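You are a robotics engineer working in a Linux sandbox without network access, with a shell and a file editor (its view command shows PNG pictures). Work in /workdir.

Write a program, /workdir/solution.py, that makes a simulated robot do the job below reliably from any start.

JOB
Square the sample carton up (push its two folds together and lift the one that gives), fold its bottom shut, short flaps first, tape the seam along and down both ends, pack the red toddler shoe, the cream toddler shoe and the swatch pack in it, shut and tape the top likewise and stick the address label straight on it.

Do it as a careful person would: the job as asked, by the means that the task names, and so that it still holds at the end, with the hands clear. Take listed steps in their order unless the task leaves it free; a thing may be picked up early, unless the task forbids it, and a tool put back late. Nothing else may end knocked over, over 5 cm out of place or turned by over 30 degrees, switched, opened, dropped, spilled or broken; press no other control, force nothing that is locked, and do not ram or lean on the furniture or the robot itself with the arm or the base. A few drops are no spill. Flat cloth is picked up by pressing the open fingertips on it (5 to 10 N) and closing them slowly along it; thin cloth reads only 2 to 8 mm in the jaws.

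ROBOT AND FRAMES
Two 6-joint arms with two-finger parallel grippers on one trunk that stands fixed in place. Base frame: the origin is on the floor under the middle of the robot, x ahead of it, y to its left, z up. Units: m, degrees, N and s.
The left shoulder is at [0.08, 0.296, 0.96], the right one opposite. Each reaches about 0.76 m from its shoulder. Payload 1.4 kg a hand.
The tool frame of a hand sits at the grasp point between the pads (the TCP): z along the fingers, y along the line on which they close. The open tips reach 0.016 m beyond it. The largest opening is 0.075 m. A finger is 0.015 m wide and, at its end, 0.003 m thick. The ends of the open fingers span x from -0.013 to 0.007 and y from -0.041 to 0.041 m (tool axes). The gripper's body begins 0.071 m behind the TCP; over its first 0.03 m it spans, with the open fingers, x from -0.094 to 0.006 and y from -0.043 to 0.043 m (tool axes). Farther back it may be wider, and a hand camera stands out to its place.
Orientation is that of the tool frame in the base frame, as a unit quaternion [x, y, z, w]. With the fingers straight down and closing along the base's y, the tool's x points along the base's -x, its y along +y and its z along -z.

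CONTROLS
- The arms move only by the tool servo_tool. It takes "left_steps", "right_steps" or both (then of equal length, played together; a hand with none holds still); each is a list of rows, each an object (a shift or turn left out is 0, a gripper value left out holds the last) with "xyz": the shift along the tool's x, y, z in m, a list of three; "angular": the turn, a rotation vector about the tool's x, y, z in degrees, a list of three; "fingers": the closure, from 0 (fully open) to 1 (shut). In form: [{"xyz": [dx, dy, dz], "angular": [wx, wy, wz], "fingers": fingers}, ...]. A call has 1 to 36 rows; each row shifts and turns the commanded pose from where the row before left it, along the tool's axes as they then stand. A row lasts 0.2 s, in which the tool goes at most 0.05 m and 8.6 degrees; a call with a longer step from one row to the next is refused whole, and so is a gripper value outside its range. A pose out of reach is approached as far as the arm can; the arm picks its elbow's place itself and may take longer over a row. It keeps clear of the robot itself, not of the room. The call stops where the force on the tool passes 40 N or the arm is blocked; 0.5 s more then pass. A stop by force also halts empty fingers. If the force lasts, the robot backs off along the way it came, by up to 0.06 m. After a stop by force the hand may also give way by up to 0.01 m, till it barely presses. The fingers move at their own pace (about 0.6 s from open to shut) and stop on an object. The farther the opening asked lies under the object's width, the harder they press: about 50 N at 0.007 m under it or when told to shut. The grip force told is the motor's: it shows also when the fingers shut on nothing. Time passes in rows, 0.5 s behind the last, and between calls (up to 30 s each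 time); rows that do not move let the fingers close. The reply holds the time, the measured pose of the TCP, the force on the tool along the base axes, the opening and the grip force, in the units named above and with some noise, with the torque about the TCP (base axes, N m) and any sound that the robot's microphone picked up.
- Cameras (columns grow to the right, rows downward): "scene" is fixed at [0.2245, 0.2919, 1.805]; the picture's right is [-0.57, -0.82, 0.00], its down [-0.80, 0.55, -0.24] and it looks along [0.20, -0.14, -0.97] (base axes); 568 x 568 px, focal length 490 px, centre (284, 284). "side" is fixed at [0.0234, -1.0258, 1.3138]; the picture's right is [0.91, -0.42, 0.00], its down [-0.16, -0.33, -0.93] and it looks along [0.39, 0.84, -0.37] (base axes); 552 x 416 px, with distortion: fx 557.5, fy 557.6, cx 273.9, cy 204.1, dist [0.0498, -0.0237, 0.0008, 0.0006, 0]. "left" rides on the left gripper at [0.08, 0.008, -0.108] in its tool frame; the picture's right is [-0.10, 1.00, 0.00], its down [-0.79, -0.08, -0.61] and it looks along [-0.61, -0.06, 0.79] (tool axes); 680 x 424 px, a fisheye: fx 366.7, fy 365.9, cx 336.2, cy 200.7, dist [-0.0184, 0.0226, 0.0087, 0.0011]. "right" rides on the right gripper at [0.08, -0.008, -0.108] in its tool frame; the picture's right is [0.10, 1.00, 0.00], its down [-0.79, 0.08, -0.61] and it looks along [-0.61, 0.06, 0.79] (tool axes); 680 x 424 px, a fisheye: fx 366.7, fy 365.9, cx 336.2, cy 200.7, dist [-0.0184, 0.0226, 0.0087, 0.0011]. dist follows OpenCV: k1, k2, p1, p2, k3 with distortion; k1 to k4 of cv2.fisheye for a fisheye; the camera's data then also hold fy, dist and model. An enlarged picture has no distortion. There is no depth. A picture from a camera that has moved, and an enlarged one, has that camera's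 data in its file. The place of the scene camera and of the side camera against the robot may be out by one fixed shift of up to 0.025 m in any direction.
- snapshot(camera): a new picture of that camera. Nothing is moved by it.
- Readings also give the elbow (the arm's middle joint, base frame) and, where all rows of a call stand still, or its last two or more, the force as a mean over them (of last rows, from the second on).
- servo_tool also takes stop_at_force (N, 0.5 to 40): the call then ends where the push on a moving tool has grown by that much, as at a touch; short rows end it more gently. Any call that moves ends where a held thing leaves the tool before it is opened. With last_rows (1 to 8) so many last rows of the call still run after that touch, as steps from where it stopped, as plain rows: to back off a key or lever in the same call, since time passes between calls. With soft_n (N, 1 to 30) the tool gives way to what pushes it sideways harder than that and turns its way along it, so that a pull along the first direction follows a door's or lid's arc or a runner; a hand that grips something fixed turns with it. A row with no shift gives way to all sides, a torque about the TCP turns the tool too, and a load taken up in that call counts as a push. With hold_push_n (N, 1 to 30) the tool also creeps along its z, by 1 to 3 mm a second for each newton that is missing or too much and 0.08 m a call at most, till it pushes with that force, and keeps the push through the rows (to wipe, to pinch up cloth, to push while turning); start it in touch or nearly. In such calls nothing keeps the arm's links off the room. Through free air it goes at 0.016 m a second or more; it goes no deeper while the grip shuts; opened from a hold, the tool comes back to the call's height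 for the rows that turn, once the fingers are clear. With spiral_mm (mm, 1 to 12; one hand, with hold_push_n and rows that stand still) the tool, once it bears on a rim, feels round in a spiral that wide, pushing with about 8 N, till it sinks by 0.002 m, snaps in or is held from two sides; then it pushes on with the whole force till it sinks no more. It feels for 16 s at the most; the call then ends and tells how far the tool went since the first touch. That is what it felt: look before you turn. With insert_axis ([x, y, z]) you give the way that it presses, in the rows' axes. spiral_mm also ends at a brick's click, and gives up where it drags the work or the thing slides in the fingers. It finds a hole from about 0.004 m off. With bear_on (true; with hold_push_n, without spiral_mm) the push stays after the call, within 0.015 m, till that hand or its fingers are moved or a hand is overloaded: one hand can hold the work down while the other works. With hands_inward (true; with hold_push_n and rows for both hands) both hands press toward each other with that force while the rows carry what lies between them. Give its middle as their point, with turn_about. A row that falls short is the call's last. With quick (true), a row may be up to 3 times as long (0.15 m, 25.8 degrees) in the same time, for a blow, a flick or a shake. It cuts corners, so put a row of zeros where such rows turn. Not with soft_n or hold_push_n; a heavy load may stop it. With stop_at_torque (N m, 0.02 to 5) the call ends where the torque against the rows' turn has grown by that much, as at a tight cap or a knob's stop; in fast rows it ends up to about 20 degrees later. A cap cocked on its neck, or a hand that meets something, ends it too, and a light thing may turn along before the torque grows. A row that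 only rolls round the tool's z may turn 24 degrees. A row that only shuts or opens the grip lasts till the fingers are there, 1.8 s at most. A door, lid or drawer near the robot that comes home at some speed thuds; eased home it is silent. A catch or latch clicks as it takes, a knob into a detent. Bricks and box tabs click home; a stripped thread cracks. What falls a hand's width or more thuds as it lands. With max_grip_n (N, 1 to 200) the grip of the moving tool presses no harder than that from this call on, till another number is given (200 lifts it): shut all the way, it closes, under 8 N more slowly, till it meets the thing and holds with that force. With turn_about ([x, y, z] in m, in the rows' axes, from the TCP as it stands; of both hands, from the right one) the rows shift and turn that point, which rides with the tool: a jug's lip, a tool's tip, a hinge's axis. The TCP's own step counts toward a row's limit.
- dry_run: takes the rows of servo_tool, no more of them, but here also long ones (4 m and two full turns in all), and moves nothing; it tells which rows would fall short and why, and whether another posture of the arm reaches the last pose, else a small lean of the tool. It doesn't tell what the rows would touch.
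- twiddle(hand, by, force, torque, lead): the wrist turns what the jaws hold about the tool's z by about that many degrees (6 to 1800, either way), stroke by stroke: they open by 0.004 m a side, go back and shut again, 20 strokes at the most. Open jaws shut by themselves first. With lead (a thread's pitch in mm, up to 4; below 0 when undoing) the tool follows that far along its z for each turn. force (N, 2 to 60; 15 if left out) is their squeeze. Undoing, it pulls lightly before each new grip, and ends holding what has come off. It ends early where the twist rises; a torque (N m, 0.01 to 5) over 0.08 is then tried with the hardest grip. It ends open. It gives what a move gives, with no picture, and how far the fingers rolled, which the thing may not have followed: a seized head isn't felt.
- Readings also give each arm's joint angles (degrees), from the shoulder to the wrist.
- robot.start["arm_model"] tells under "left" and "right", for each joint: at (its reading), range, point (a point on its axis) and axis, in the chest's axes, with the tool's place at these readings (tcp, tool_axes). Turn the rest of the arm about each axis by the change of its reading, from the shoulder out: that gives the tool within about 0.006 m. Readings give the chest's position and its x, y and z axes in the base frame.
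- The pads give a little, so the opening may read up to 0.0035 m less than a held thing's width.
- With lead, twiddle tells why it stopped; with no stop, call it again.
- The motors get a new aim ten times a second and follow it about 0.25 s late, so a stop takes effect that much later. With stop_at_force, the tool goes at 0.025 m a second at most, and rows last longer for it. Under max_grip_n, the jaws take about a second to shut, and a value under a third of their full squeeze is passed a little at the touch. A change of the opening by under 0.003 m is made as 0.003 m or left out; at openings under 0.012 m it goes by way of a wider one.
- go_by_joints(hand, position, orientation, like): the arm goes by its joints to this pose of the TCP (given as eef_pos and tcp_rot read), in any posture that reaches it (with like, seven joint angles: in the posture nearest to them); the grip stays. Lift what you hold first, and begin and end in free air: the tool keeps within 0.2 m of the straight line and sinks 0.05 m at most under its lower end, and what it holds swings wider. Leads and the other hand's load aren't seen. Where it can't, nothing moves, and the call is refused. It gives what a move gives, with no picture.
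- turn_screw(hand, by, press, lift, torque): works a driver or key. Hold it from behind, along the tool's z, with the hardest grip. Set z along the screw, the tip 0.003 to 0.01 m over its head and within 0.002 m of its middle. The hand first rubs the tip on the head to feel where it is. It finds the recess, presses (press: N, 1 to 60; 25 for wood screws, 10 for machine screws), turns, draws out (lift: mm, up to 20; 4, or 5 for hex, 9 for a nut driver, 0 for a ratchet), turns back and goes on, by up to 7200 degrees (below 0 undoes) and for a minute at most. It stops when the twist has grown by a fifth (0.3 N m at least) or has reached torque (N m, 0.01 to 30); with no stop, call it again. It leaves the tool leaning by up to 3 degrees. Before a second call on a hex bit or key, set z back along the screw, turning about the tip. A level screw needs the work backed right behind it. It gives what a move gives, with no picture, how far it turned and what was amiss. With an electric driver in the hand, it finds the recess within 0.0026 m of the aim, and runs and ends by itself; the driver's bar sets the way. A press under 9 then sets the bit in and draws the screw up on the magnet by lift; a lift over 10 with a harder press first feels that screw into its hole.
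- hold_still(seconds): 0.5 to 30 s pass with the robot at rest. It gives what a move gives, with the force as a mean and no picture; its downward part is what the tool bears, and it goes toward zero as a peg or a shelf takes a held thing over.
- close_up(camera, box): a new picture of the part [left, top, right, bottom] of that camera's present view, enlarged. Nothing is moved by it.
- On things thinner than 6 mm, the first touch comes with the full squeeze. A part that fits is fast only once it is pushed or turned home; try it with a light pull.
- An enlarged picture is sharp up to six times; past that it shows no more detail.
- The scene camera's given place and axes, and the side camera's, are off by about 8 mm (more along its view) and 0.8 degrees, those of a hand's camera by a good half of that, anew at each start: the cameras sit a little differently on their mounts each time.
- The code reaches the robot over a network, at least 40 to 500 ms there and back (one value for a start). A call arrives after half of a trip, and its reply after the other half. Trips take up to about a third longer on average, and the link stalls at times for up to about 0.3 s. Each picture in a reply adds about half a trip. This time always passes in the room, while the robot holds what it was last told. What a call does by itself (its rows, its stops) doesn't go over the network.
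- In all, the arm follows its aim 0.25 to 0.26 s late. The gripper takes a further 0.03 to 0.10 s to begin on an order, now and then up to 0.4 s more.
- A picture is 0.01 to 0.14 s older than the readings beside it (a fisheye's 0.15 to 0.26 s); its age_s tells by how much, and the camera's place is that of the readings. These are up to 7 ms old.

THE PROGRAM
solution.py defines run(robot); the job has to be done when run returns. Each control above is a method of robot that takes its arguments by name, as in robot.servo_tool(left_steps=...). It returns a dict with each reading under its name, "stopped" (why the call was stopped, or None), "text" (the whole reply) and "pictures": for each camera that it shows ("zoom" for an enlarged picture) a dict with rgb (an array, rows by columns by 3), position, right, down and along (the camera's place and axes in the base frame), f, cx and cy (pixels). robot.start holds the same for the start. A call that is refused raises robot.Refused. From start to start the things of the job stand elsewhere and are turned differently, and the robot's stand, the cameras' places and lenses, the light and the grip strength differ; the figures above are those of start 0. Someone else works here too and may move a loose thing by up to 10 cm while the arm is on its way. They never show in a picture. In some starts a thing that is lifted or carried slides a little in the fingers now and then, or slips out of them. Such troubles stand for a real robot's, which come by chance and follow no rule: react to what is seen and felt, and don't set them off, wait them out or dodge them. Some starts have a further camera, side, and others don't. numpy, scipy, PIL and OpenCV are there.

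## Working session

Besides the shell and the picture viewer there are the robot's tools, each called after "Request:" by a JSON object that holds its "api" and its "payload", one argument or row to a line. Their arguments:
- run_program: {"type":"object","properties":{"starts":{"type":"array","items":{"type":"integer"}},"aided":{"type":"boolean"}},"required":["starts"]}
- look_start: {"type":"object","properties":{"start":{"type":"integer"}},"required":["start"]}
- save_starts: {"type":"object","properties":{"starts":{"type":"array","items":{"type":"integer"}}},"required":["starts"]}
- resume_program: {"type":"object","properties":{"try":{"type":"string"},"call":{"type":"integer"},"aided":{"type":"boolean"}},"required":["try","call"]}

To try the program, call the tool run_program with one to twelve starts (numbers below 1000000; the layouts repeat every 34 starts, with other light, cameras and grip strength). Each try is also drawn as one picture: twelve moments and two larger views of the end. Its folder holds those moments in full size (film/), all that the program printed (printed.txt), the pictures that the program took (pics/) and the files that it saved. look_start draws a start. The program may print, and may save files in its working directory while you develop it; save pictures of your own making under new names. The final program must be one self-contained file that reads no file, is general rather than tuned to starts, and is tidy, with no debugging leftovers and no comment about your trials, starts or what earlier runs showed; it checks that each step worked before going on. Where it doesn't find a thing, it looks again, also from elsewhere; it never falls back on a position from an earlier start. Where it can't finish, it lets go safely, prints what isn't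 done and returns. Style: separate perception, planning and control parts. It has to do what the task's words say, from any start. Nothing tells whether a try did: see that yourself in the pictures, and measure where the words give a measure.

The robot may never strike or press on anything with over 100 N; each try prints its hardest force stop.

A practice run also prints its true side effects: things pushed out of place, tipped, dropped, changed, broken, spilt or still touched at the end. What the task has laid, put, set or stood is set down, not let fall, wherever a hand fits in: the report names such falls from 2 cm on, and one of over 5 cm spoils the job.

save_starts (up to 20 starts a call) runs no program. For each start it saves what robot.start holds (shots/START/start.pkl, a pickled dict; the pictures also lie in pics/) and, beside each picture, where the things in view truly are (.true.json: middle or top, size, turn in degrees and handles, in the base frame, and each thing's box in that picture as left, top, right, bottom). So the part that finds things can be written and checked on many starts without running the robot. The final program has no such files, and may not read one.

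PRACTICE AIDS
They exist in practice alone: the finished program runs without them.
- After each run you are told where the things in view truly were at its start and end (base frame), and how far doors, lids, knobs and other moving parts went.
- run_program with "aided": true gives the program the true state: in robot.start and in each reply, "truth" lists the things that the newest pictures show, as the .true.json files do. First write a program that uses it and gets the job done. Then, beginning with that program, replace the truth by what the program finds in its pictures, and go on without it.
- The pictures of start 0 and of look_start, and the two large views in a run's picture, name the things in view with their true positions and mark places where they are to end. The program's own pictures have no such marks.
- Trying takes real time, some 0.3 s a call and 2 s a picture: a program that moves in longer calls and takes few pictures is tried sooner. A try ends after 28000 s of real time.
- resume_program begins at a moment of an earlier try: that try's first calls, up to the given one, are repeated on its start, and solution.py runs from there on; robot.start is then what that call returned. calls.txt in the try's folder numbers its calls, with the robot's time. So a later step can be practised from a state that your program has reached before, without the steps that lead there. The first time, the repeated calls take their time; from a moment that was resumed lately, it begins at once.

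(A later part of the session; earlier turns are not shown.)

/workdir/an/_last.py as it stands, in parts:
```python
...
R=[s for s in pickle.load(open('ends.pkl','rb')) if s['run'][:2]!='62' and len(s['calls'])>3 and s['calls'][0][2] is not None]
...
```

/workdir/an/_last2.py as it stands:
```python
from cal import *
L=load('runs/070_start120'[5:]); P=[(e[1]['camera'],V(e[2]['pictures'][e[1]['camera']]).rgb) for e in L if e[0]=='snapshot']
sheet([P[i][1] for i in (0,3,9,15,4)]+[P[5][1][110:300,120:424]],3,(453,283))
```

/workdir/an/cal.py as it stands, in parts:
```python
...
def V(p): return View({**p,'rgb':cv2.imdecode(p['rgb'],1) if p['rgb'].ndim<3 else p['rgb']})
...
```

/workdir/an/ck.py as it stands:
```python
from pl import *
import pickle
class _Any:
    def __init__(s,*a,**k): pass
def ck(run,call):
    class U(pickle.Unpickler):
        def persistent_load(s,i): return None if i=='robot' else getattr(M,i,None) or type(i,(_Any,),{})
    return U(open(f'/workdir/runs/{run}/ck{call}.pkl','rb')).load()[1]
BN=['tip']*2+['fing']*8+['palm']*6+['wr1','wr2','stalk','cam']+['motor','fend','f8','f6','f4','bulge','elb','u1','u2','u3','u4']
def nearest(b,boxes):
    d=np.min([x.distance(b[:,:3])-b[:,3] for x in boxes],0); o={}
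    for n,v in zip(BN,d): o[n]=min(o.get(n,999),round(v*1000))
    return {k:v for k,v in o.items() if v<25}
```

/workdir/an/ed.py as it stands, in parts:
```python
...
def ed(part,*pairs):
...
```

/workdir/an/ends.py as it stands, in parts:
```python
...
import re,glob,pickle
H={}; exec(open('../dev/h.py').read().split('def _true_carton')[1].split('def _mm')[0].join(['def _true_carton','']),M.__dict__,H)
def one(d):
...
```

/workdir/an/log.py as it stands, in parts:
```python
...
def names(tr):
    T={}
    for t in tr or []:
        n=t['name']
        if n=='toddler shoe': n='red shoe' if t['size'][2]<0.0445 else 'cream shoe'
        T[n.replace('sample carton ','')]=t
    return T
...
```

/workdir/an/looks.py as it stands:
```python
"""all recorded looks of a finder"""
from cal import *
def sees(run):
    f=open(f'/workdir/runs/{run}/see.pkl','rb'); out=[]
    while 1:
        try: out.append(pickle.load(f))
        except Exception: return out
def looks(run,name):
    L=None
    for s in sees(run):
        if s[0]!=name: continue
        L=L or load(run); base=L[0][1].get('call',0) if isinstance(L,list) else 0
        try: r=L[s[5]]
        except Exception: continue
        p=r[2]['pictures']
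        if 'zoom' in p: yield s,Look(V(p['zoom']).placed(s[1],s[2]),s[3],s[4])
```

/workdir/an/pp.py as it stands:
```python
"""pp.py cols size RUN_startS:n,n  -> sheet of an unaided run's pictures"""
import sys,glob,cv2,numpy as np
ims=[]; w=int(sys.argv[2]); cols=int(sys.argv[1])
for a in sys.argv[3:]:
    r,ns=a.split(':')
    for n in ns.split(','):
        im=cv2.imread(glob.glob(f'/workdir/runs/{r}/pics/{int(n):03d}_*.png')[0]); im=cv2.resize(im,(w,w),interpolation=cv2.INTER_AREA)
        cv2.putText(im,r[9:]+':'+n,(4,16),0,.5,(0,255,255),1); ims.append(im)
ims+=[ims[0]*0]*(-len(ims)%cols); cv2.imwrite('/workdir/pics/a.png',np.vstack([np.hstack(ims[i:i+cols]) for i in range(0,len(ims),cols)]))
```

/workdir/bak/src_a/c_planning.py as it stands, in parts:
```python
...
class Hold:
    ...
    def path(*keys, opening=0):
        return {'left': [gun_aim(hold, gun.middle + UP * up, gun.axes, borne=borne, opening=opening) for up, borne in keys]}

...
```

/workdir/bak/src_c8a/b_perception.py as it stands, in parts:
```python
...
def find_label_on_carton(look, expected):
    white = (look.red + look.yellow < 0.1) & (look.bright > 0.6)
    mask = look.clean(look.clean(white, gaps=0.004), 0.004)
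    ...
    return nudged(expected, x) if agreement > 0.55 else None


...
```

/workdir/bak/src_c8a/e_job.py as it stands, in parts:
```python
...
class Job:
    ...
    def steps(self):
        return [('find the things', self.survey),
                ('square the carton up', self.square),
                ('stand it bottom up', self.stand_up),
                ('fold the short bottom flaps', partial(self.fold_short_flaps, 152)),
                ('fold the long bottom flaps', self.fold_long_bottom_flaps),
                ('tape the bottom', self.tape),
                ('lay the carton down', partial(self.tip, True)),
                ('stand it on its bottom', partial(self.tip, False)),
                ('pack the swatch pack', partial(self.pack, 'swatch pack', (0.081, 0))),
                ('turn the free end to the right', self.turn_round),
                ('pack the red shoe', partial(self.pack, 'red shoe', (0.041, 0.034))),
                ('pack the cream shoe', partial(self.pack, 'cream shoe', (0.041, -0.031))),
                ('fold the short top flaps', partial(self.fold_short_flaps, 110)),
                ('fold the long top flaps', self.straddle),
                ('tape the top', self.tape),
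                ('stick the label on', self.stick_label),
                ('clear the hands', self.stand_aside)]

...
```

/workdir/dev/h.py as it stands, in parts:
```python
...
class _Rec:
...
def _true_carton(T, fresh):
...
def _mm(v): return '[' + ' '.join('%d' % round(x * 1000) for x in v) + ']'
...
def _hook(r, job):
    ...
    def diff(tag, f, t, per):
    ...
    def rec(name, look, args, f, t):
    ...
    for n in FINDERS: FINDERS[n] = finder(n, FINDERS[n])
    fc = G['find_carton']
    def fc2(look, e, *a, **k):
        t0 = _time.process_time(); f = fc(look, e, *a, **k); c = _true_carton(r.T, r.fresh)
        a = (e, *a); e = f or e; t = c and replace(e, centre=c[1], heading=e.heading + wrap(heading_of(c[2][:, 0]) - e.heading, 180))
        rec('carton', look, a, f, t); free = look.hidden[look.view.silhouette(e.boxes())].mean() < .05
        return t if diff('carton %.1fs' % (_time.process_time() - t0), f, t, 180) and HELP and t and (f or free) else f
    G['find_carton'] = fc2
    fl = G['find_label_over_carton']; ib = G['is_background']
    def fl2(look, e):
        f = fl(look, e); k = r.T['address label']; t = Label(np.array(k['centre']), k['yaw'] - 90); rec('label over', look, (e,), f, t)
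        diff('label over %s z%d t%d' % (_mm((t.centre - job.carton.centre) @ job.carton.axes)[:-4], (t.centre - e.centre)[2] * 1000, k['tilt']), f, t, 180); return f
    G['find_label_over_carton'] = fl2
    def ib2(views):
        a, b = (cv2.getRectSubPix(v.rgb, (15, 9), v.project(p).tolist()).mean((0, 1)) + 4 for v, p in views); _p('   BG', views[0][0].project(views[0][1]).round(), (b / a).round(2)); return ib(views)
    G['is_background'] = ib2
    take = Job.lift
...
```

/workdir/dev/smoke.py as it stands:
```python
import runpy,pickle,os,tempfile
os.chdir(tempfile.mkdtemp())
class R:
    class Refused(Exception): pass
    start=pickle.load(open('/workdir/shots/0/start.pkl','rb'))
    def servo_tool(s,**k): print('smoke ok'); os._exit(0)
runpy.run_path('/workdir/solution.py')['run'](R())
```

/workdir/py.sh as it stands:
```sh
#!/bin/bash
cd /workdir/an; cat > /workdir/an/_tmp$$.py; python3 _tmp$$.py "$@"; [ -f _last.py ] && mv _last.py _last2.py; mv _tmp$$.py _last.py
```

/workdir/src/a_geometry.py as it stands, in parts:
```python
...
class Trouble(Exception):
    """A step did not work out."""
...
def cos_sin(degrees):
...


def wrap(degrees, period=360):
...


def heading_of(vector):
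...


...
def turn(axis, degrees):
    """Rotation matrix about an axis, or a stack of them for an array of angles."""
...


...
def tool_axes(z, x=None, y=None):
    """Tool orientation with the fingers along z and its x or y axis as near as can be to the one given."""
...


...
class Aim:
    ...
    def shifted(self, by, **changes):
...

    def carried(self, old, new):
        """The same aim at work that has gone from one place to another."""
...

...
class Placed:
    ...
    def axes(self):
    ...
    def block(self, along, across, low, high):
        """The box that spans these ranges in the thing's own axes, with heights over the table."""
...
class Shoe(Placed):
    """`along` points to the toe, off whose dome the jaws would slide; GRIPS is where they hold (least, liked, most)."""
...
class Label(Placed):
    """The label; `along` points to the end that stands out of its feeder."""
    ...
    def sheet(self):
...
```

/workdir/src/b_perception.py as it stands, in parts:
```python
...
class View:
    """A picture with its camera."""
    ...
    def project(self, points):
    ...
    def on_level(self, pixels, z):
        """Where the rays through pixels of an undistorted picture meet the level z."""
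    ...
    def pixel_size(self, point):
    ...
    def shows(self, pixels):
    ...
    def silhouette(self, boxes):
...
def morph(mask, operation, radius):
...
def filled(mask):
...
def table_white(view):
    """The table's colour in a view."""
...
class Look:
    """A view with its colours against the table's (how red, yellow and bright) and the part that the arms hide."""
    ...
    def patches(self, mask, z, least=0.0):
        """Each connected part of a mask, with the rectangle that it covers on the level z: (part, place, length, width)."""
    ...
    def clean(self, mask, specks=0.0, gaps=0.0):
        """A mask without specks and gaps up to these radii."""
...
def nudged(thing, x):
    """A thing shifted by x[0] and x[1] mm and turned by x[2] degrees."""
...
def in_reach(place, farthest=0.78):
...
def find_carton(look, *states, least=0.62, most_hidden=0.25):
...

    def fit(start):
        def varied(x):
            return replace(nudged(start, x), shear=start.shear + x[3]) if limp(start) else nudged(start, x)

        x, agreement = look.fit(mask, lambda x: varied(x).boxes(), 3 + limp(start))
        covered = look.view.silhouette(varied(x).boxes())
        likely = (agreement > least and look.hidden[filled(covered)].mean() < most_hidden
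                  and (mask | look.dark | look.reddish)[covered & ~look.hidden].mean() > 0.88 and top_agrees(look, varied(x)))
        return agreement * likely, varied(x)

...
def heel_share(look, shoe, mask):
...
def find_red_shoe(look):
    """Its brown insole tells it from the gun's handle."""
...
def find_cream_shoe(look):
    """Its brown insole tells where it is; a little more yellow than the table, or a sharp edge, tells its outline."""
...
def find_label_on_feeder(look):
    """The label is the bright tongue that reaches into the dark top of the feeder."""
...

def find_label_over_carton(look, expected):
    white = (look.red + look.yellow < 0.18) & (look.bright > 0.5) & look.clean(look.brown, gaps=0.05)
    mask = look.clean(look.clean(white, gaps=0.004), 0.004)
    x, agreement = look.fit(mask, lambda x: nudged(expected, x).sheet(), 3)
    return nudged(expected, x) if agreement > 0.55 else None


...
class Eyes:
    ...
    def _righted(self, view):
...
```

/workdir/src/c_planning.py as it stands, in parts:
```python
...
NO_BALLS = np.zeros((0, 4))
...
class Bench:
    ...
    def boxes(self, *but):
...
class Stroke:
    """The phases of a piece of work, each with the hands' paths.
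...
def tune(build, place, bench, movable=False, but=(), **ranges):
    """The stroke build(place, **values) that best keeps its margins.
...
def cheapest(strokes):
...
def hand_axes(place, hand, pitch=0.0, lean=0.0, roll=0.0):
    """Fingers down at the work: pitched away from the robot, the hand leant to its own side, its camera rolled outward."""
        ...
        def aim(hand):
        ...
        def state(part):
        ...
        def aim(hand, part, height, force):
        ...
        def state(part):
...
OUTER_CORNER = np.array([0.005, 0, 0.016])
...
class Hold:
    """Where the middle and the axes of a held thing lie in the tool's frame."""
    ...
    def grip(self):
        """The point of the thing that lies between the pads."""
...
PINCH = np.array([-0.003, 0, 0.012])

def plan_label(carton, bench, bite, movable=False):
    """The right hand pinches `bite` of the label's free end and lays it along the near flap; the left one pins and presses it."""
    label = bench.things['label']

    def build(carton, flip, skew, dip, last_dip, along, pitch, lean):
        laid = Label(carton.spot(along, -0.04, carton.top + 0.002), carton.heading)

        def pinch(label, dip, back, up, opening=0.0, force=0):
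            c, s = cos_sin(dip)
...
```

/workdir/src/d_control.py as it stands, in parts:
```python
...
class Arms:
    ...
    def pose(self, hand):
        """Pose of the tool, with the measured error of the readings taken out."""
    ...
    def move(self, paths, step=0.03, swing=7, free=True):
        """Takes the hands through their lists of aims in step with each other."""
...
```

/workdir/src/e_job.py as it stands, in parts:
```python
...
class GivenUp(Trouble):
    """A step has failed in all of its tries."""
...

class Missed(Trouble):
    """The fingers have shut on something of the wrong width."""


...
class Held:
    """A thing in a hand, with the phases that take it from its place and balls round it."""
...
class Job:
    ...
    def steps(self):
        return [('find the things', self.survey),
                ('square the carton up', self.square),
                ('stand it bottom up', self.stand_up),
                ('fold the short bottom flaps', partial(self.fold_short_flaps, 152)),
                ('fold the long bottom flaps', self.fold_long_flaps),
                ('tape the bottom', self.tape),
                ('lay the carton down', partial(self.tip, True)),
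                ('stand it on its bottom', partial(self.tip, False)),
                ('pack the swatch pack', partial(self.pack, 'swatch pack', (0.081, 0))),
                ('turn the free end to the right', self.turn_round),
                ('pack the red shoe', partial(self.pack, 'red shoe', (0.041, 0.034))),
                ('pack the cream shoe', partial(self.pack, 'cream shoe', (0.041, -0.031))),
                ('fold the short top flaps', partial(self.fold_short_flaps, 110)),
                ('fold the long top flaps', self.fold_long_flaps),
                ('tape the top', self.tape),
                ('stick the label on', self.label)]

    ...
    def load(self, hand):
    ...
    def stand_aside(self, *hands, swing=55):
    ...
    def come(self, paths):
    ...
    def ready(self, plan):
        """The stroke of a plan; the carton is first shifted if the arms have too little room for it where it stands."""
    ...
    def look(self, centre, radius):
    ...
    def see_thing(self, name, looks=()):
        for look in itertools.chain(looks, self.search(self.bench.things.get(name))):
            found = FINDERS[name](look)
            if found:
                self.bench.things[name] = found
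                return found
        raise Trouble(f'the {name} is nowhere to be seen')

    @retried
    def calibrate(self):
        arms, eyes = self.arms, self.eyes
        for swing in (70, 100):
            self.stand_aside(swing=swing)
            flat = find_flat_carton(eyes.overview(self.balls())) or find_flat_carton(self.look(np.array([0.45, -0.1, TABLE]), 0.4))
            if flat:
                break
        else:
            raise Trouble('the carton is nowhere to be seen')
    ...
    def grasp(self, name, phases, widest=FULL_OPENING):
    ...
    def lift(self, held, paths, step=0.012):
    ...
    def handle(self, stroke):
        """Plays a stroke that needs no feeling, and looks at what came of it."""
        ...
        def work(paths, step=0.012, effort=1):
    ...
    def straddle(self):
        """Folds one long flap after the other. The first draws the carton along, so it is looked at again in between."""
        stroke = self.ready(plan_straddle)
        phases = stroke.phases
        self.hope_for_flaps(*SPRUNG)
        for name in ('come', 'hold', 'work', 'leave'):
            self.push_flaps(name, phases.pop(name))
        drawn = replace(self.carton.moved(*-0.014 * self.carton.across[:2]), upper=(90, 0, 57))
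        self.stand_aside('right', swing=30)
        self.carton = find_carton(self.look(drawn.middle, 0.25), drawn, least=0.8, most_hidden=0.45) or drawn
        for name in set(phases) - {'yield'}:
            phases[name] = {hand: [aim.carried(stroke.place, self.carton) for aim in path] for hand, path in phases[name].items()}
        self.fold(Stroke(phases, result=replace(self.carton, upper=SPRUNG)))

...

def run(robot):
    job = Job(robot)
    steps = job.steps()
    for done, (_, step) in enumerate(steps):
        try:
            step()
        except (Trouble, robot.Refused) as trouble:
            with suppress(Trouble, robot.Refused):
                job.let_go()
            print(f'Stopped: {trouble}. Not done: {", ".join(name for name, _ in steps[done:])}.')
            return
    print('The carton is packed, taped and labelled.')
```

```bash
cd /workdir && cat an/ed.py && ./py.sh <<'E'
from ed import ed
import re
ed('b', '''def find_label_over_carton(look, expected):
    white = (look.red + look.yellow < 0.18) & (look.bright > 0.5) & look.clean(look.brown, gaps=0.05)
    mask = look.clean(look.clean(white, gaps=0.004), 0.004)
    x, agreement = look.fit(mask, lambda x: nudged(expected, x).sheet(), 3)
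    return nudged(expected, x) if agreement > 0.55 else None
''', '''def find_label_on_carton(look, carton):
    """The label on the shut carton, or None, and the carton, which may have been nudged."""
    x, agreement = look.fit(filled(look.clean(look.brown, 0.002, 0.005)), lambda x: nudged(carton, x).boxes(), 3)
    carton = nudged(carton, x) if agreement > 0.55 else carton
    height = carton.top - TABLE
    top = look.view.silhouette([carton.block((-LENGTH / 2, LENGTH / 2), (-WIDTH / 2 - BOARD, WIDTH / 2 + BOARD), height, height)])
    mask = look.clean(look.clean(top & (look.red + look.yellow < 0.18) & (look.bright > 0.5), gaps=0.004), 0.004)
    for _, place, *_ in look.patches(mask, carton.top + 0.002, 0.003):
        label = Label(place.centre, carton.heading)
        x, agreement = look.fit(mask, lambda x: nudged(label, x).sheet(), 3)
        if agreement > 0.55:
            return nudged(label, x), carton
    return None, carton
''')
s=open('../src/c_planning.py').read()
s=s[:s.index('def plan_label(')]+'''def label_on(carton, along, across=-0.039):
    return Label(carton.spot(along, across, carton.top + 0.002), carton.heading)


def press_aim(label, hand, pitch, lean, opening, along, up, force=0):
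    return Aim(label.spot(along, 0, label.centre[2] + up), hand_axes(label, hand, pitch, lean, 90), opening, -UP * force, OUTER_CORNER)


def plan_label(carton, bench, bite, movable=False):
    """The right hand pinches `bite` of the label's free end and lays it along the near flap; the left one pins it there."""
    label = bench.things['label']

    def build(carton, flip, skew, dip, last_dip, along, pitch, lean):
        laid = label_on(carton, along)
        pin = partial(press_aim, laid, 'left', pitch, lean, 0.0, -0.005)

        def pinch(label, dip, back, up, opening=0.0, force=0):
            c, s = cos_sin(dip)
            way = yaw(skew) @ -label.along
            point = label.spot(label.HALF[0] - bite + 0.006 * abs(cos_sin(skew)[1]), 0.026 * cos_sin(skew)[1], label.centre[2] + up)
            return Aim(point - way * back, tool_axes(way * c - UP * s, y=UP * flip), opening, -UP * force, PINCH)

        phases = {'reach': {'right': [pinch(label, dip, 0.028, 0.05, 0.03), pinch(label, dip, 0.03, 0, 0.03)]},
                  'grasp': {'right': [pinch(label, dip, 0, 0, 0.03)]},
                  'lift': {'right': [pinch(label, dip, 0, up).shifted(label.along * out)
                                     for up, out in ((0.015, 0.01), (0.04, 0.025), (0.11, 0.02))]},
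                  'over': {'right': [pinch(laid, dip, 0, 0.1)]},
                  'lay': {'right': [pinch(laid, dip, 0, 0.085), pinch(laid, dip, 0, 0.045), pinch(laid, last_dip, 0, 0.022)]},
                  'touch': {'right': [pinch(laid, last_dip, 0, 0.01), pinch(laid, last_dip, 0, 0.005, force=1.5)]},
                  'near': {'left': [pin(0.06), pin(0.025)]},
                  'pin': {'left': [pin(0), pin(0, 6)]},
                  'go': {'right': [pinch(laid, last_dip, back, up, 0.011) for back, up in ((0, 0.008), (0.035, 0.008), (0.09, 0.05))]},
                  'unpin': {'left': [pin(0), pin(0.04)]}}
        return Stroke(phases, carton.boxes() + label.boxes()[1:], 6, result=along)

    return cheapest(tune(partial(build, flip=flip), carton, bench, movable, ['label'], skew=skews, dip=(8, 15, 42, 2), last_dip=(20, 30, 42),
                         along=(-0.01, 0, 0.045), pitch=(0, 10, 30), lean=(15, 35, 45))
                    for flip, skews in ((1, (-90, 0, 40)), (1, (-100, -70, -30)), (-1, (-40, 60, 100))))


def plan_press_label(carton, bench, spot, movable=False):
    """Two fingertips dab the label down from its middle to both ends."""
    def build(carton, hand, lean):
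        dab = partial(press_aim, label_on(carton, *spot), hand, 0, lean, 0.04)
        return Stroke({'come': {hand: [dab(0, 0.06), dab(0, 0.025)]},
                       'work': {hand: [dab(along, up, force) for along in (0, -0.022, -0.045, 0.022, 0.045)
                                       for up, force in ((0.015, 0), (0, 0), (0, 8), (0, 8), (0, 0), (0.015, 0))]},
                       'go': {hand: [dab(0.045, 0.06)]}}, carton.boxes(), 6)

    return cheapest(tune(partial(build, hand=hand), carton, bench, movable, lean=(10, 30, 48)) for hand in SIDE)
'''
open('../src/c_planning.py','w').write(s)
s=open('../src/e_job.py').read()
a=s.index('    @retried\n    def stick_label'); b=s.index('def run(robot)')
s=s[:a]+'''    def see_label(self):
        label, self.carton = find_label_on_carton(self.look(self.carton.middle, 0.2), self.carton)
        return label

    @retried
    def stick_label(self):
        arms = self.arms
        self.stand_aside(swing=95)
        if self.mishaps and self.see_label():
            return
        self.see_thing('label')
        stroke = self.ready(partial(plan_label, bite=self.label_bite))
        phases = stroke.phases
        self.stand_aside('left')
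        try:
            self.grasp('label', phases)
        except Missed:
            self.label_bite -= 0.006
            raise
        self.lift(Held('label', 'right', phases, np.array([[0, 0, 0.06, 0.05]])), phases['lift'], 0.006)
        self.come(phases['over'])
        self.held.balls = NO_BALLS
        if find_label_on_feeder(self.look(self.bench.things['label'].centre, 0.22)):
            self.held, self.label_bite = None, self.label_bite + 0.005
            raise Trouble('the fingers missed the label')
        self.lay_label_straight(phases, stroke.result)
        arms.work(phases['touch'], 0.006)
        carry(phases, ('near', 'pin', 'unpin'), stroke.place, self.carton)
        self.come(phases['near'])
        arms.work(phases['pin'], 0.006)
        arms.grip('right', 0.011)
        self.held = None
        arms.work(phases['go'], 0.006)
        arms.work(phases['unpin'])

    def lay_label_straight(self, phases, along):
        """The label twists in the fingers as it is peeled off, so it is laid loosely, looked at, and lifted again if it lies askew."""
        for last in [False] * 4 + [True]:
            self.arms.move(phases['lay'], step=0.008)
            seen, wanted = self.see_label(), label_on(self.carton, along)
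            if last or not seen or abs(seen.heading - wanted.heading) < 2 and abs((seen.centre - wanted.centre) @ wanted.across) < 0.006:
                return
            self.arms.move({'right': phases['lay']['right'][::-1]}, step=0.008)
            carry(phases, ('lay', 'touch', 'go'), seen, wanted)

    @retried
    def press_label(self):
        self.stand_aside()
        label = self.see_label()
        if label:
            spot = (label.centre - self.carton.centre)[:2] @ self.carton.axes[:2, :2]
            self.handle(self.ready(partial(plan_press_label, spot=spot)))
            self.stand_aside()
            label = self.see_label()
        if not label or abs(label.heading - self.carton.heading) > 8:
            raise GivenUp('the label does not sit straight on the carton')


'''+s[b:]
open('../src/e_job.py','w').write(s)
ed('e', '''                ('stick the label on', self.label)]''', '''                ('stick the label on', self.stick_label),
                ('press the label down', self.press_label)]''',
'''class Missed(Trouble):''', '''def carry(phases, names, old, new):
    """Makes phases follow work that has gone from one place to another."""
    for name in names:
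        phases[name] = {hand: [aim.carried(old, new) for aim in path] for hand, path in phases[name].items()}


class Missed(Trouble):''',
'''        for name in set(phases) - {'yield'}:
            phases[name] = {hand: [aim.carried(stroke.place, self.carton) for aim in path] for hand, path in phases[name].items()}
''', '''        carry(phases, set(phases) - {'yield'}, stroke.place, self.carton)
''')
ed('c', "'go': {hand: [dab(0.045, 0.06)]}}, carton.boxes(), 6)", "'go': {hand: [dab(0.045, 0.06)]}}, carton.boxes(), 6, result=carton)")
E
```

```text
import glob
def ed(part,*pairs):
    f=glob.glob(f'/workdir/src/{part}_*.py')[0] if len(part)==1 else '/workdir/'+part; s=open(f).read()
    for a,b in zip(pairs[::2],pairs[1::2]):
        if isinstance(a,tuple):
            assert s.count(a[0])==1,(s.count(a[0]),a[0]); i=s.index(a[0]); j=s.index(a[1],i+1) if a[1] else len(s); s=s[:i]+b+s[j:]
        else:
            assert s.count(a)==1,(s.count(a),a); s=s.replace(a,b)
    open(f,'w').write(s)
```

```bash
cd /workdir && ./py.sh <<'E'
from ed import ed
ed('b', '''    def fit(start):
        def varied(x):''', '''    def least_card(state):
        """A label may cover a part of the finished carton."""
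        return 0.7 if isinstance(state, Carton) and state.lower == state.upper == SHUT else 0.88

    def fit(start):
        def varied(x):''', "[covered & ~look.hidden].mean() > 0.88 and", "[covered & ~look.hidden].mean() > least_card(start) and")
ed('dev/h.py', ("    fl = G['find_label_over_carton']", "    def ib2"), '''    fl = G['find_label_on_carton']; ib = G['is_background']
    def fl2(look, e):
        f, c = fl(look, e); k = r.T['address label']; t = Label(np.array(k['centre']), k['yaw'] - 90); rec('label over', look, (e,), f, t); tc = _true_carton(r.T, set(r.T))
        diff('label over %s z%d t%d dh %s true dh %.1f' % (_mm((t.centre - c.centre)[:2] @ c.axes[:2, :2]), (t.centre[2] - c.top) * 1000, k['tilt'], f and round(f.heading - c.heading, 1), wrap(t.heading - heading_of(tc[2][:, 0]), 180)), f, t, 180); return f, c
    G['find_label_on_carton'] = fl2
''')
E
grep -n "label" dev/smoke.py an/fake.py | head; python3 an/pp.py 4 300 067_start114:$(ls runs/067_start114/pics | grep png | tail -130 | awk -F_ 'NR==1||NR==2||NR==3||NR==4||NR==5||NR==6||NR==7||NR==8{printf "%s%d", (NR>1?",":""), $1}'); cat runs/067_start114/printed.txt; ls runs/067_start114/pics | grep png | tr '\n' ' ' | sed 's/.png//g; s/_zoom//g'
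```

```text
an/fake.py:21:    j.see_carton=sc; j.see_thing=lambda n,*a:j.bench.things[n]; j.look=lambda *a:None; m.find_label_over_carton=lambda l,e:e; m.find_label_on_feeder=lambda l:None; j.hand_view=lambda h:None; m.is_background=lambda v:False; m.find_carton=lambda *a,**k:None; m.taped=lambda *a:[True]*12; j.holds=lambda *a:True; j.long_flap_angles=lambda:j.carton.upper[1:]
Trying again: what the fingers held has left them.
Trying again: the red shoe is nowhere to be seen.
Trying again: the red shoe is nowhere to be seen.
Trying again: the red shoe is nowhere to be seen.
Trying again: the red shoe is nowhere to be seen.
Stopped: the red shoe is nowhere to be seen. Not done: pack the red shoe, pack the cream shoe, fold the short top flaps, fold the long top flaps, tape the top, stick the label on.
000_left 000_right 000_scene 000_side 003_scene 008_left 009_right 013_left 014_right 019_left 020_right 024_left 025_right 027_left 028_right 031 032_scene 033 034 061 077 080 087 090 101 104 115 116 118 121 130 166 167 176 186 196 198 236 237 247 249 259 261 287 289 297 306 316 318 328 339 341 343 344 345 346 347 348 349 350 351 354 355 356 357 358 359 360 361 362 366_left 369_left 373_left 377_left 381_left 383_left 386_left 390_right 395_right 399_right 402 404 406 407 408 409 410 411 412 413 414 416 417 418 419 420 421 422 423 424 428_left 431_left 435_left 440_left 443_left 447_left 451_left 454_right 456_right 460_right 463 465 467 468 469 470 471 472 473 475 476 478 479 480 481 482 483 484 485 486 489_left 491_left 493_left 497_left 501_left 505_left 509_left 513_right 515_right 520_right 523 525 527 528 529 530 531 532 533 534 535 537 538 539 540 541 542 543 544 545 549_left 553_left 557_left 561_left 564_left 569_left 571_left 575_right 579_right 583_right 586 588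 590 591 592 593 594 595 596 597 598 600 601 602 603 604 605 606 607 608 612_left 615_left 620_left 624_left 628_left 630_left 634_left 638_right 642_right 646_right 
```

```bash
cd /workdir && sed -i 's/m.find_label_over_carton=lambda l,e:e/m.find_label_on_carton=lambda l,c:(m.label_on(c,0),c)/' an/fake.py && python3 an/pp.py 3 400 067_start114:330,344,346 2>/dev/null || python3 an/pp.py 3 400 067_start114:328,344,346
```

```text
(no output)
```

View /workdir/pics/a.png

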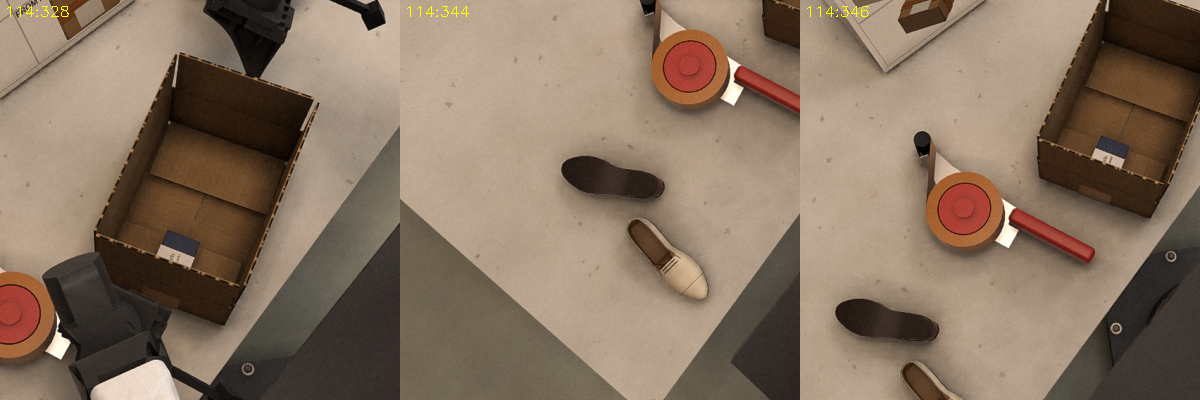

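```bash
cd /workdir && cat an/slips.py | head -20; grep -h "grip left" runs/0[56]*/trace.txt | grep shoe | sed -E 's/.*grip left ([0-9.]+) .*, (-?[0-9]+)\)$/\1 \2/' | awk '{k=($1==0?"close":"open") " " int($2/15)*15; c[k]++} END{for(k in c) print k, c[k]}' | sort -k1,1 -k2,2n; grep -l "shoe slipped\|held has left" runs/0[56]*/trace.txt | while read f; do echo "$f $(awk '/^===/{s=$2} /slipped|held has left|too near/{printf "%s ", s}' $f)"; done
```

```text
from ck import *
import glob,re
def one(run):
    L=load(run); c0=L[0][1]['call']; o=[]; tr={l.split()[0]:l.split()[2] for l in open(f'/workdir/runs/{run}/trace.txt') if re.match(r' *\d+ +\d+s ',l)}; w=0; n=0
    for i,(k,kw,r) in enumerate(L):
        if 'left_grip_width' not in r: continue
        if 'left hand): the held thing left' in (r.get('stopped') or '') and .017<w<.025:
            g=next((names(e[2].get('truth')).get('red tape gun') for e in L[i+1:i+9] if 'red tape gun' in names(e[2].get('truth'))),None)
            prev=next(tr[str(j+c0)] for j in range(i-1,0,-1) if str(j+c0) in tr)
            o.append('%s:%s:%d after %s row %s/%d %s'%(run[1:3],run[9:],i+c0,prev[-12:],re.search(r'row (\d+)',r['stopped'])[1],len(kw['left_steps']),g and '%s y%d t%d'%(g['centre'],g['yaw'],g['tilt'])))
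        w=r['left_grip_width']
    return o
from multiprocessing import Pool
for o in Pool(2).map(one,[d.split('/')[-2] for d in sorted(glob.glob(f'/workdir/runs/{sys.argv[1]}_start*/see.pkl'))]):
    for l in o: print(l)
close 0 137
close 15 1
close 45 1
open 0 132
open 15 3
runs/055_start69/trace.txt 10 14 
runs/055_start70/trace.txt 14 
runs/056_start74/trace.txt 2 
runs/059_start85/trace.txt 13 13 
runs/060_start86/trace.txt 10 14 
runs/060_start94/trace.txt 11 14 14 
runs/060_start95/trace.txt 8 
runs/060_start96/trace.txt 14 
runs/064_start105/trace.txt 14 
runs/064_start106/trace.txt 14 
runs/064_start109/trace.txt 14 
runs/064_start110/trace.txt 5 
```

```bash
cd /workdir && cat > an/up.py <<'E'
"""looks from an unaided run's pics"""
from pl import *
import json,glob,cv2
def pic(run,n):
    f=glob.glob(f'/workdir/runs/{run}/pics/{n:03d}_*.png' if isinstance(n,int) else f'/workdir/runs/{run}/pics/{n}.png')[0]
    d=json.load(open(f[:-4]+'.json')); d['rgb']=cv2.imread(f)[...,::-1].copy(); return View(d)
def ulook(run,n): return Look(pic(run,n),table_white(pic(run,'000_scene')))
E
./py.sh <<'E'
from up import *
from ck import sheet
ims=[]
for n in (344,346,341):
    lk=ulook('067_start114',n)
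    P=[(.44+dx,.38+dy,.77) for dx,dy in ((0,0),(.01,.01),(-.01,-.01))]
    print(lk.at(lk.bright,P).round(2),lk.at(lk.red,P).round(2),lk.at(lk.yellow,P).round(2))
    ims+=[lk.view.rgb,(np.stack([lk.reddish,lk.brown,lk.dark],-1)*255).astype(np.uint8)]
    for p,pl,l,w in lk.patches(lk.clean(lk.bright<.4,.003),TABLE+.03,.002): print(n,pl,round(l,3),round(w,3),p.sum()*lk.view.pixel_size(pl.centre)**2/l/w)
sheet(ims,6,(200,200))
E
```

```text
[0.63 0.55 0.66] [0.03 0.06 0.04] [0.05 0.04 0.05]
344 Placed(centre=array([0.14  , 0.4157, 0.77  ]), heading=129.4597625732422) 0.171 0.09 0.7817502288244931
344 Placed(centre=array([0.4315, 0.4072, 0.77  ]), heading=23.698413848876953) 0.15 0.05 0.918534206793929
344 Placed(centre=array([0.4576, 0.2135, 0.77  ]), heading=86.93437194824219) 0.079 0.079 0.790773832954511
344 Placed(centre=array([0.3926, 0.0823, 0.77  ]), heading=129.45975494384766) 0.085 0.056 0.7474195522429697
344 Placed(centre=array([0.3426, 0.169 , 0.77  ]), heading=12.844422340393066) 0.115 0.035 0.7773208353782608
[0.63 0.51 0.65] [0.04 0.06 0.04] [0.04 0.02 0.04]
346 Placed(centre=array([ 0.3811, -0.0762,  0.77  ]), heading=107.93089485168457) 0.355 0.21 0.8285190325483839
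346 Placed(centre=array([0.1668, 0.1699, 0.77  ]), heading=126.71477890014648) 0.238 0.171 0.768486612259472
346 Placed(centre=array([0.4313, 0.4072, 0.77  ]), heading=23.698495864868164) 0.15 0.05 0.9189010779029216
346 Placed(centre=array([0.4578, 0.2134, 0.77  ]), heading=39.73012161254883) 0.079 0.078 0.7989722087293596
346 Placed(centre=array([0.3326, 0.1666, 0.77  ]), heading=12.844057083129883) 0.136 0.035 0.8946957287883054
346 Placed(centre=array([0.7131, 0.0203, 0.77  ]), heading=39.730010986328125) 0.085 0.057 0.6206680684152415
[0.63 0.51 0.66] [0.04 0.06 0.04] [0.05 0.03 0.04]
341 Placed(centre=array([0.4315, 0.4074, 0.77  ]), heading=23.72806167602539) 0.15 0.05 0.907512608151954
341 Placed(centre=array([0.4581, 0.2136, 0.77  ]), heading=84.748291015625) 0.079 0.079 0.7898903280584259
```

```bash
cd /workdir && ./py.sh <<'E'
from ed import ed
ed('b', '''def find_swatch(look):''', '''def find_overturned_shoe(look):
    """A shoe that has fallen over shows its dark sole, which is broader toward the toe."""
    for part, place, length, width in look.patches(look.clean((look.bright < 0.35) | look.reddish, 0.003), TABLE + 0.03, 0.003):
        sole = (look.bright < 0.2) & ~look.reddish
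        if 0.128 < length < 0.162 and 0.036 < width < 0.06 and in_reach(place) and sole[part].mean() > 0.3:
            middle = look.view.on_level(np.argwhere(part).mean(0)[::-1], place.centre[2])
            return Shoe(place.centre, place.heading + 180 * ((middle - place.centre) @ place.along < 0))
    return None


def find_swatch(look):''', '''heel_share(look, shoe, ~look.reddish) > 0.3:
            return shoe
    return None''', '''heel_share(look, shoe, ~look.reddish) > 0.3:
            return shoe
    return find_overturned_shoe(look)''', '''                if shoe:
                    return shoe
    return None''', '''                if shoe:
                    return shoe
    return find_overturned_shoe(look)''')
E
./py.sh <<'E'
from up import *
import os
for n in (341,344,345,346): 
    lk=ulook('067_start114',n); print(n,find_red_shoe(lk),find_cream_shoe(lk))
from multiprocessing import Pool
def one(run):
    o=[]; w=table_white(pic(run,'000_scene'))
    for f in sorted(glob.glob(f'/workdir/runs/{run}/pics/*_zoom.png')):
        r=find_overturned_shoe(Look(pic(run,os.path.basename(f)[:-4]),w))
        if r: o.append((os.path.basename(f)[:3],r.centre.round(2)[:2].tolist()))
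    return run,len(o),o[:6]
for r in Pool(2).map(one,['067_start%d'%s for s in range(113,123)]): print(r)
E
grep "pic.*snapshot scene" runs/070_start120/trace.txt | tr -d '\n'; cat an/ck.py | head -40
```

```text
341 Shoe(centre=array([0.4317, 0.4071, 0.77  ]), heading=np.float64(23.69845199584961)) Shoe(centre=array([0.3066, 0.4348, 0.76  ]), heading=np.float64(-183.49700843920255))
344 Shoe(centre=array([0.4315, 0.4072, 0.77  ]), heading=np.float64(23.699600219726562)) Shoe(centre=array([0.3033, 0.4359, 0.76  ]), heading=np.float64(173.32414904334803))
345 Shoe(centre=array([0.4316, 0.4072, 0.77  ]), heading=np.float64(23.821252822875977)) Shoe(centre=array([0.4316, 0.4072, 0.77  ]), heading=np.float64(23.821252822875977))
346 Shoe(centre=array([0.4317, 0.4072, 0.77  ]), heading=np.float64(23.638347625732422)) Shoe(centre=array([0.4317, 0.4072, 0.77  ]), heading=np.float64(23.638347625732422))
('067_start113', 2, [('199', [0.36, -0.01]), ('329', [0.24, 0.33])])
('067_start114', 51, [('306', [0.37, -0.46]), ('341', [0.43, 0.41]), ('343', [0.43, 0.41]), ('344', [0.43, 0.41]), ('345', [0.43, 0.41]), ('346', [0.43, 0.41])])
('067_start115', 0, [])
('067_start116', 0, [])
('067_start117', 5, [('199', [0.46, -0.34]), ('447', [0.45, -0.33]), ('489', [0.46, -0.34]), ('518', [0.45, -0.33]), ('556', [0.46, -0.34])])
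('067_start118', 4, [('094', [0.45, -0.37]), ('128', [0.45, -0.38]), ('296', [0.44, -0.37]), ('437', [0.45, -0.37])])
('067_start119', 5, [('122', [0.46, 0.17]), ('384', [0.47, -0.34]), ('414', [0.44, -0.33]), ('426', [0.44, -0.33]), ('451', [0.44, -0.33])])
('067_start120', 14, [('035', [0.46, -0.4]), ('038', [0.46, -0.4]), ('080', [0.45, -0.41]), ('093', [0.46, -0.4]), ('115', [0.46, -0.4]), ('128', [0.46, -0.4])])
('067_start121', 1, [('196', [0.39, -0.36])])
('067_start122', 13, [('035', [0.39, -0.4]), ('038', [0.38, -0.39]), ('095', [0.38, -0.39]), ('129', [0.38, -0.39]), ('181', [0.38, -0.39]), ('191', [0.38, -0.39])])
   pic 125 snapshot scene   pic 129 snapshot scene   pic 133 snapshot scene   pic 139 snapshot scene   pic 199 snapshot scene   pic 203 snapshot scene   pic 207 snapshot scene   pic 213 snapshot scenefrom pl import *
import pickle
class _Any:
    def __init__(s,*a,**k): pass
def ck(run,call):
    class U(pickle.Unpickler):
        def persistent_load(s,i): return None if i=='robot' else getattr(M,i,None) or type(i,(_Any,),{})
    return U(open(f'/workdir/runs/{run}/ck{call}.pkl','rb')).load()[1]
BN=['tip']*2+['fing']*8+['palm']*6+['wr1','wr2','stalk','cam']+['motor','fend','f8','f6','f4','bulge','elb','u1','u2','u3','u4']
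def nearest(b,boxes):
    d=np.min([x.distance(b[:,:3])-b[:,3] for x in boxes],0); o={}
    for n,v in zip(BN,d): o[n]=min(o.get(n,999),round(v*1000))
    return {k:v for k,v in o.items() if v<25}
```

```bash
cd /workdir && ./py.sh <<'E'
from ed import ed
ed('b', ('''    for part, place, length, width in look.patches(look.clean((look.bright < 0.35)''','''            middle = look.view.on_level(np.argwhere(part).mean(0)[::-1], place'''), '''    sole = (look.bright < 0.2) & ~look.reddish
    for part, place, length, width in look.patches(look.clean((look.bright < 0.35) | look.reddish, 0.003), TABLE + 0.03, 0.003):
        whole = look.view.shows(np.argwhere(part)[:, ::-1]).all() and not look.hidden[part].any()
        if whole and 0.128 < length < 0.162 and 0.036 < width < 0.06 and in_reach(place) and sole[part].mean() > 0.3:
''')
E
./py.sh <<'E'
from up import *
import os
from multiprocessing import Pool
def one(run):
    o=[]; w=table_white(pic(run,'000_scene'))
    for f in sorted(glob.glob(f'/workdir/runs/{run}/pics/*_zoom.png')):
        r=find_overturned_shoe(Look(pic(run,os.path.basename(f)[:-4]),w))
        if r: o.append((os.path.basename(f)[:3],r.centre.round(2)[:2].tolist()))
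    return run,len(o),o[:4]
for r in Pool(2).map(one,['067_start%d'%s for s in range(113,123)]): print(r)
E
sed -n 14,60p an/ck.py; grep -n "def \|^class " an/cal.py an/log.py an/pl.py; sed -n '/pic 125/,/pic 139/p' runs/070_start120/trace.txt | cut -c1-140
```

```text
('067_start113', 1, [('329', [0.24, 0.33])])
('067_start114', 45, [('341', [0.43, 0.41]), ('343', [0.43, 0.41]), ('344', [0.43, 0.41]), ('345', [0.43, 0.41])])
('067_start115', 0, [])
('067_start116', 0, [])
('067_start117', 0, [])
('067_start118', 0, [])
('067_start119', 0, [])
('067_start120', 11, [('035', [0.46, -0.4]), ('038', [0.46, -0.4]), ('093', [0.46, -0.4]), ('115', [0.46, -0.4])])
('067_start121', 0, [])
('067_start122', 5, [('038', [0.38, -0.39]), ('095', [0.38, -0.39]), ('129', [0.38, -0.39]), ('483', [0.38, -0.39])])
an/cal.py:4:H={}; exec(open('/workdir/dev/h.py').read().split('def _true_carton')[1].split('def _mm')[0].join(['def _true_carton','']),M.__dict__,H)
an/cal.py:5:def V(p): return View({**p,'rgb':cv2.imdecode(p['rgb'],1) if p['rgb'].ndim<3 else p['rgb']})
an/cal.py:6:def data(run):
an/cal.py:18:def overlay(c,path):
an/log.py:3:def load(run):
an/log.py:10:def pic(e):
an/log.py:12:def names(tr):
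an/log.py:19:def sheet(ims,cols,size,out='/workdir/pics/a.png'):
an/log.py:22:def src(*parts):
an/log.py:28:def _hook(t,v,tb):
an/pl.py:6:def layout(s):
an/pl.py:10:def tune2(build,place,bench,movable=False,but=(),**r):
an/pl.py:12:    def b2(p,**v): last.update(v); return build(p,**v)
an/pl.py:16:def rep2(o,**k):
an/pl.py:21:def explain(s,lim=.6):
an/pl.py:23:    def add(tag,v):
an/pl.py:35:def pl(p): return '(%.2f %.2f %d)'%(*p.centre[:2],p.heading)
an/pl.py:36:def show(s,v=False): return '%.1f %s %s'%(s.strain,explain(s),s.values if v else '')
an/pl.py:37:def pmap(f,L):
   pic 125 snapshot scene
126  362s lay_strip                l[2 -4 8]f10 c[397 -112 876] h-95 t-89 w91 b:94,102,90,90 t:-,0,-,0 H[-54 20 9] rip
   pic 127 snapshot left
   pic 128 snapshot right
   pic 129 snapshot scene
130  367s lay_strip                l[5 -1 7]f10 c[397 -112 876] h-95 t-89 w91 b:94,102,90,90 t:-,0,-,0 H[-58 20 9] rip
   pic 131 snapshot left
   pic 132 snapshot right
   pic 133 snapshot scene
134  372s lay_strip                l[5 -4 7]f10 c[397 -112 876] h-95 t-89 w91 b:94,102,90,90 t:-,0,1,0 H[-58 21 9] rip rip
135  376s lay_strip                l[2 -5 2] c[397 -112 876] h-95 t-89 w91 b:94,102,90,90 t:-,0,0,0 H[-57 17 10] 
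136  378s lay_strip                l[6 1 -2]f8 r[-1 -1 -1]f17 c[397 -112 876] h-95 t-89 w91 b:94,102,90,90 t:-,0,0,0 H[-54 14 10] rip
   pic 137 snapshot left
   pic 138 snapshot right
   pic 139 snapshot scene
```

```bash
cd /workdir && ./py.sh <<'E'
from up import *
from ck import sheet
ims=[]
for run,n in (('067_start113',329),('067_start114',344),('067_start120',35),('067_start122',38)):
    look=ulook(run,n); ims.append(look.view.rgb)
    for part, place, length, width in look.patches(look.clean((look.bright < 0.35) | look.reddish, 0.003), TABLE + 0.03, 0.003):
        if 0.128 < length < 0.162 and 0.036 < width < 0.06:
            rim=morph(part,cv2.MORPH_DILATE,.015/look.pixel)&~part
            print(run,place.centre.round(2),[(look.bright[rim]>t).mean().round(2) for t in (.45,.55,.65)],np.median(look.red[part]).round(2),np.median(look.yellow[part]).round(2),np.median(look.bright[part]).round(2))
sheet(ims,4,(280,280))
E
```

```text
067_start113 [0.38 0.33 0.77] [np.float64(0.97), np.float64(0.9), np.float64(0.56)] 0.6 -0.05 0.16
067_start113 [0.24 0.33 0.77] [np.float64(0.47), np.float64(0.41), np.float64(0.4)] -0.04 0.02 0.25
067_start114 [0.43 0.41 0.77] [np.float64(0.88), np.float64(0.72), np.float64(0.46)] 0.18 0.08 0.18
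067_start120 [ 0.46 -0.4   0.77] [np.float64(0.64), np.float64(0.52), np.float64(0.42)] -0.0 -0.04 0.13
067_start122 [ 0.38 -0.39  0.77] [np.float64(0.65), np.float64(0.54), np.float64(0.42)] 0.01 -0.02 0.14
```

View /workdir/pics/a.png

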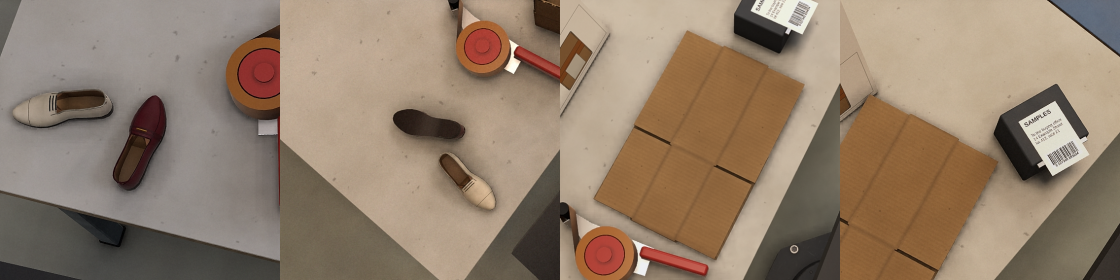

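```bash
cd /workdir && ./py.sh <<'E'
from ed import ed
ed('b', '''        whole = look.view.shows(np.argwhere(part)[:, ::-1]).all() and not look.hidden[part].any()
        if whole and 0.128''','''        rim = morph(part, cv2.MORPH_DILATE, 0.015 / look.pixel) & ~part
        alone = look.view.shows(np.argwhere(part)[:, ::-1]).all() and not look.hidden[part].any() and (look.bright[rim] > 0.45).mean() > 0.77
        if alone and 0.128''', "(look.bright < 0.2) & ~look.reddish","(look.bright < 0.25) & ~look.reddish")
E
cat > an/roll.py <<'E'
from looks import *
from ck import ck,sheet
def case(run,call,job):
    L=load(run); c0=L[0][1]['call']; r=L[call-c0][2]; arms=job.arms
    arms.reading=next(e[2] for e in L[call-c0::-1] if 'left_joint angles' in e[2])
    p=r['pictures']; v=job.eyes._righted(V(p.get('zoom') or p['scene']))
    return Look(v,job.eyes.white),arms.pose('left'),names(r.get('truth')).get('red tape gun')
E
grep "=== " runs/070_start120/trace.txt; grep -n "PLAN" runs/070_start120/trace.txt; ./py.sh <<'E'
from roll import *
job=ck('070_start120',105); ims=[]
for call in (125,129,133,199):
    lk,(tcp,R),g=case('070_start120',call,job); h=Hold.at(GUN_GRIP,21); o=tcp+R@h.middle; F=R@h.axes
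    c=lk.view.project(o+F@Gun.ROLL).astype(int); k=5; im=cv2.resize(lk.view.rgb[c[1]-50:c[1]+50,c[0]-50:c[0]+50],None,fx=k,fy=k,interpolation=cv2.INTER_CUBIC)
    for z in (-.024,.024):
        P=o+(Gun.ROLL+turn(UP,np.arange(0,360,10))@(.0555,0,z))@F.T
        for q in (lk.view.project(P)-c+50.5)*k: cv2.circle(im,tuple(q.astype(int).tolist()),1,(0,255,0),-1)
    for q in (lk.view.project(o+np.array([Gun.ROLLER+UP*z for z in (-.025,0,.025)])@F.T)-c+50.5)*k: cv2.circle(im,tuple(q.astype(int).tolist()),2,(0,255,255),-1)
    ims.append(im); print(((g['centre']-o)@F*1000).round(),g['yaw'],heading_of(F[:,0]))
sheet(ims,4,(320,320))
E
```

```text
=== 5 tape the bottom (call 105, real 0s)
5:   PLAN strain 0.14
84:   PLAN strain 0.03
[-0. -2.  9.] -95.0 -95.48662454245598
[-2.  3.  9.] -94.0 -95.42829741279077
[ 1.  3. 11.] -95.0 -95.98450144772619
[-0. -2.  4.] -93.0 -96.40483598863113
```

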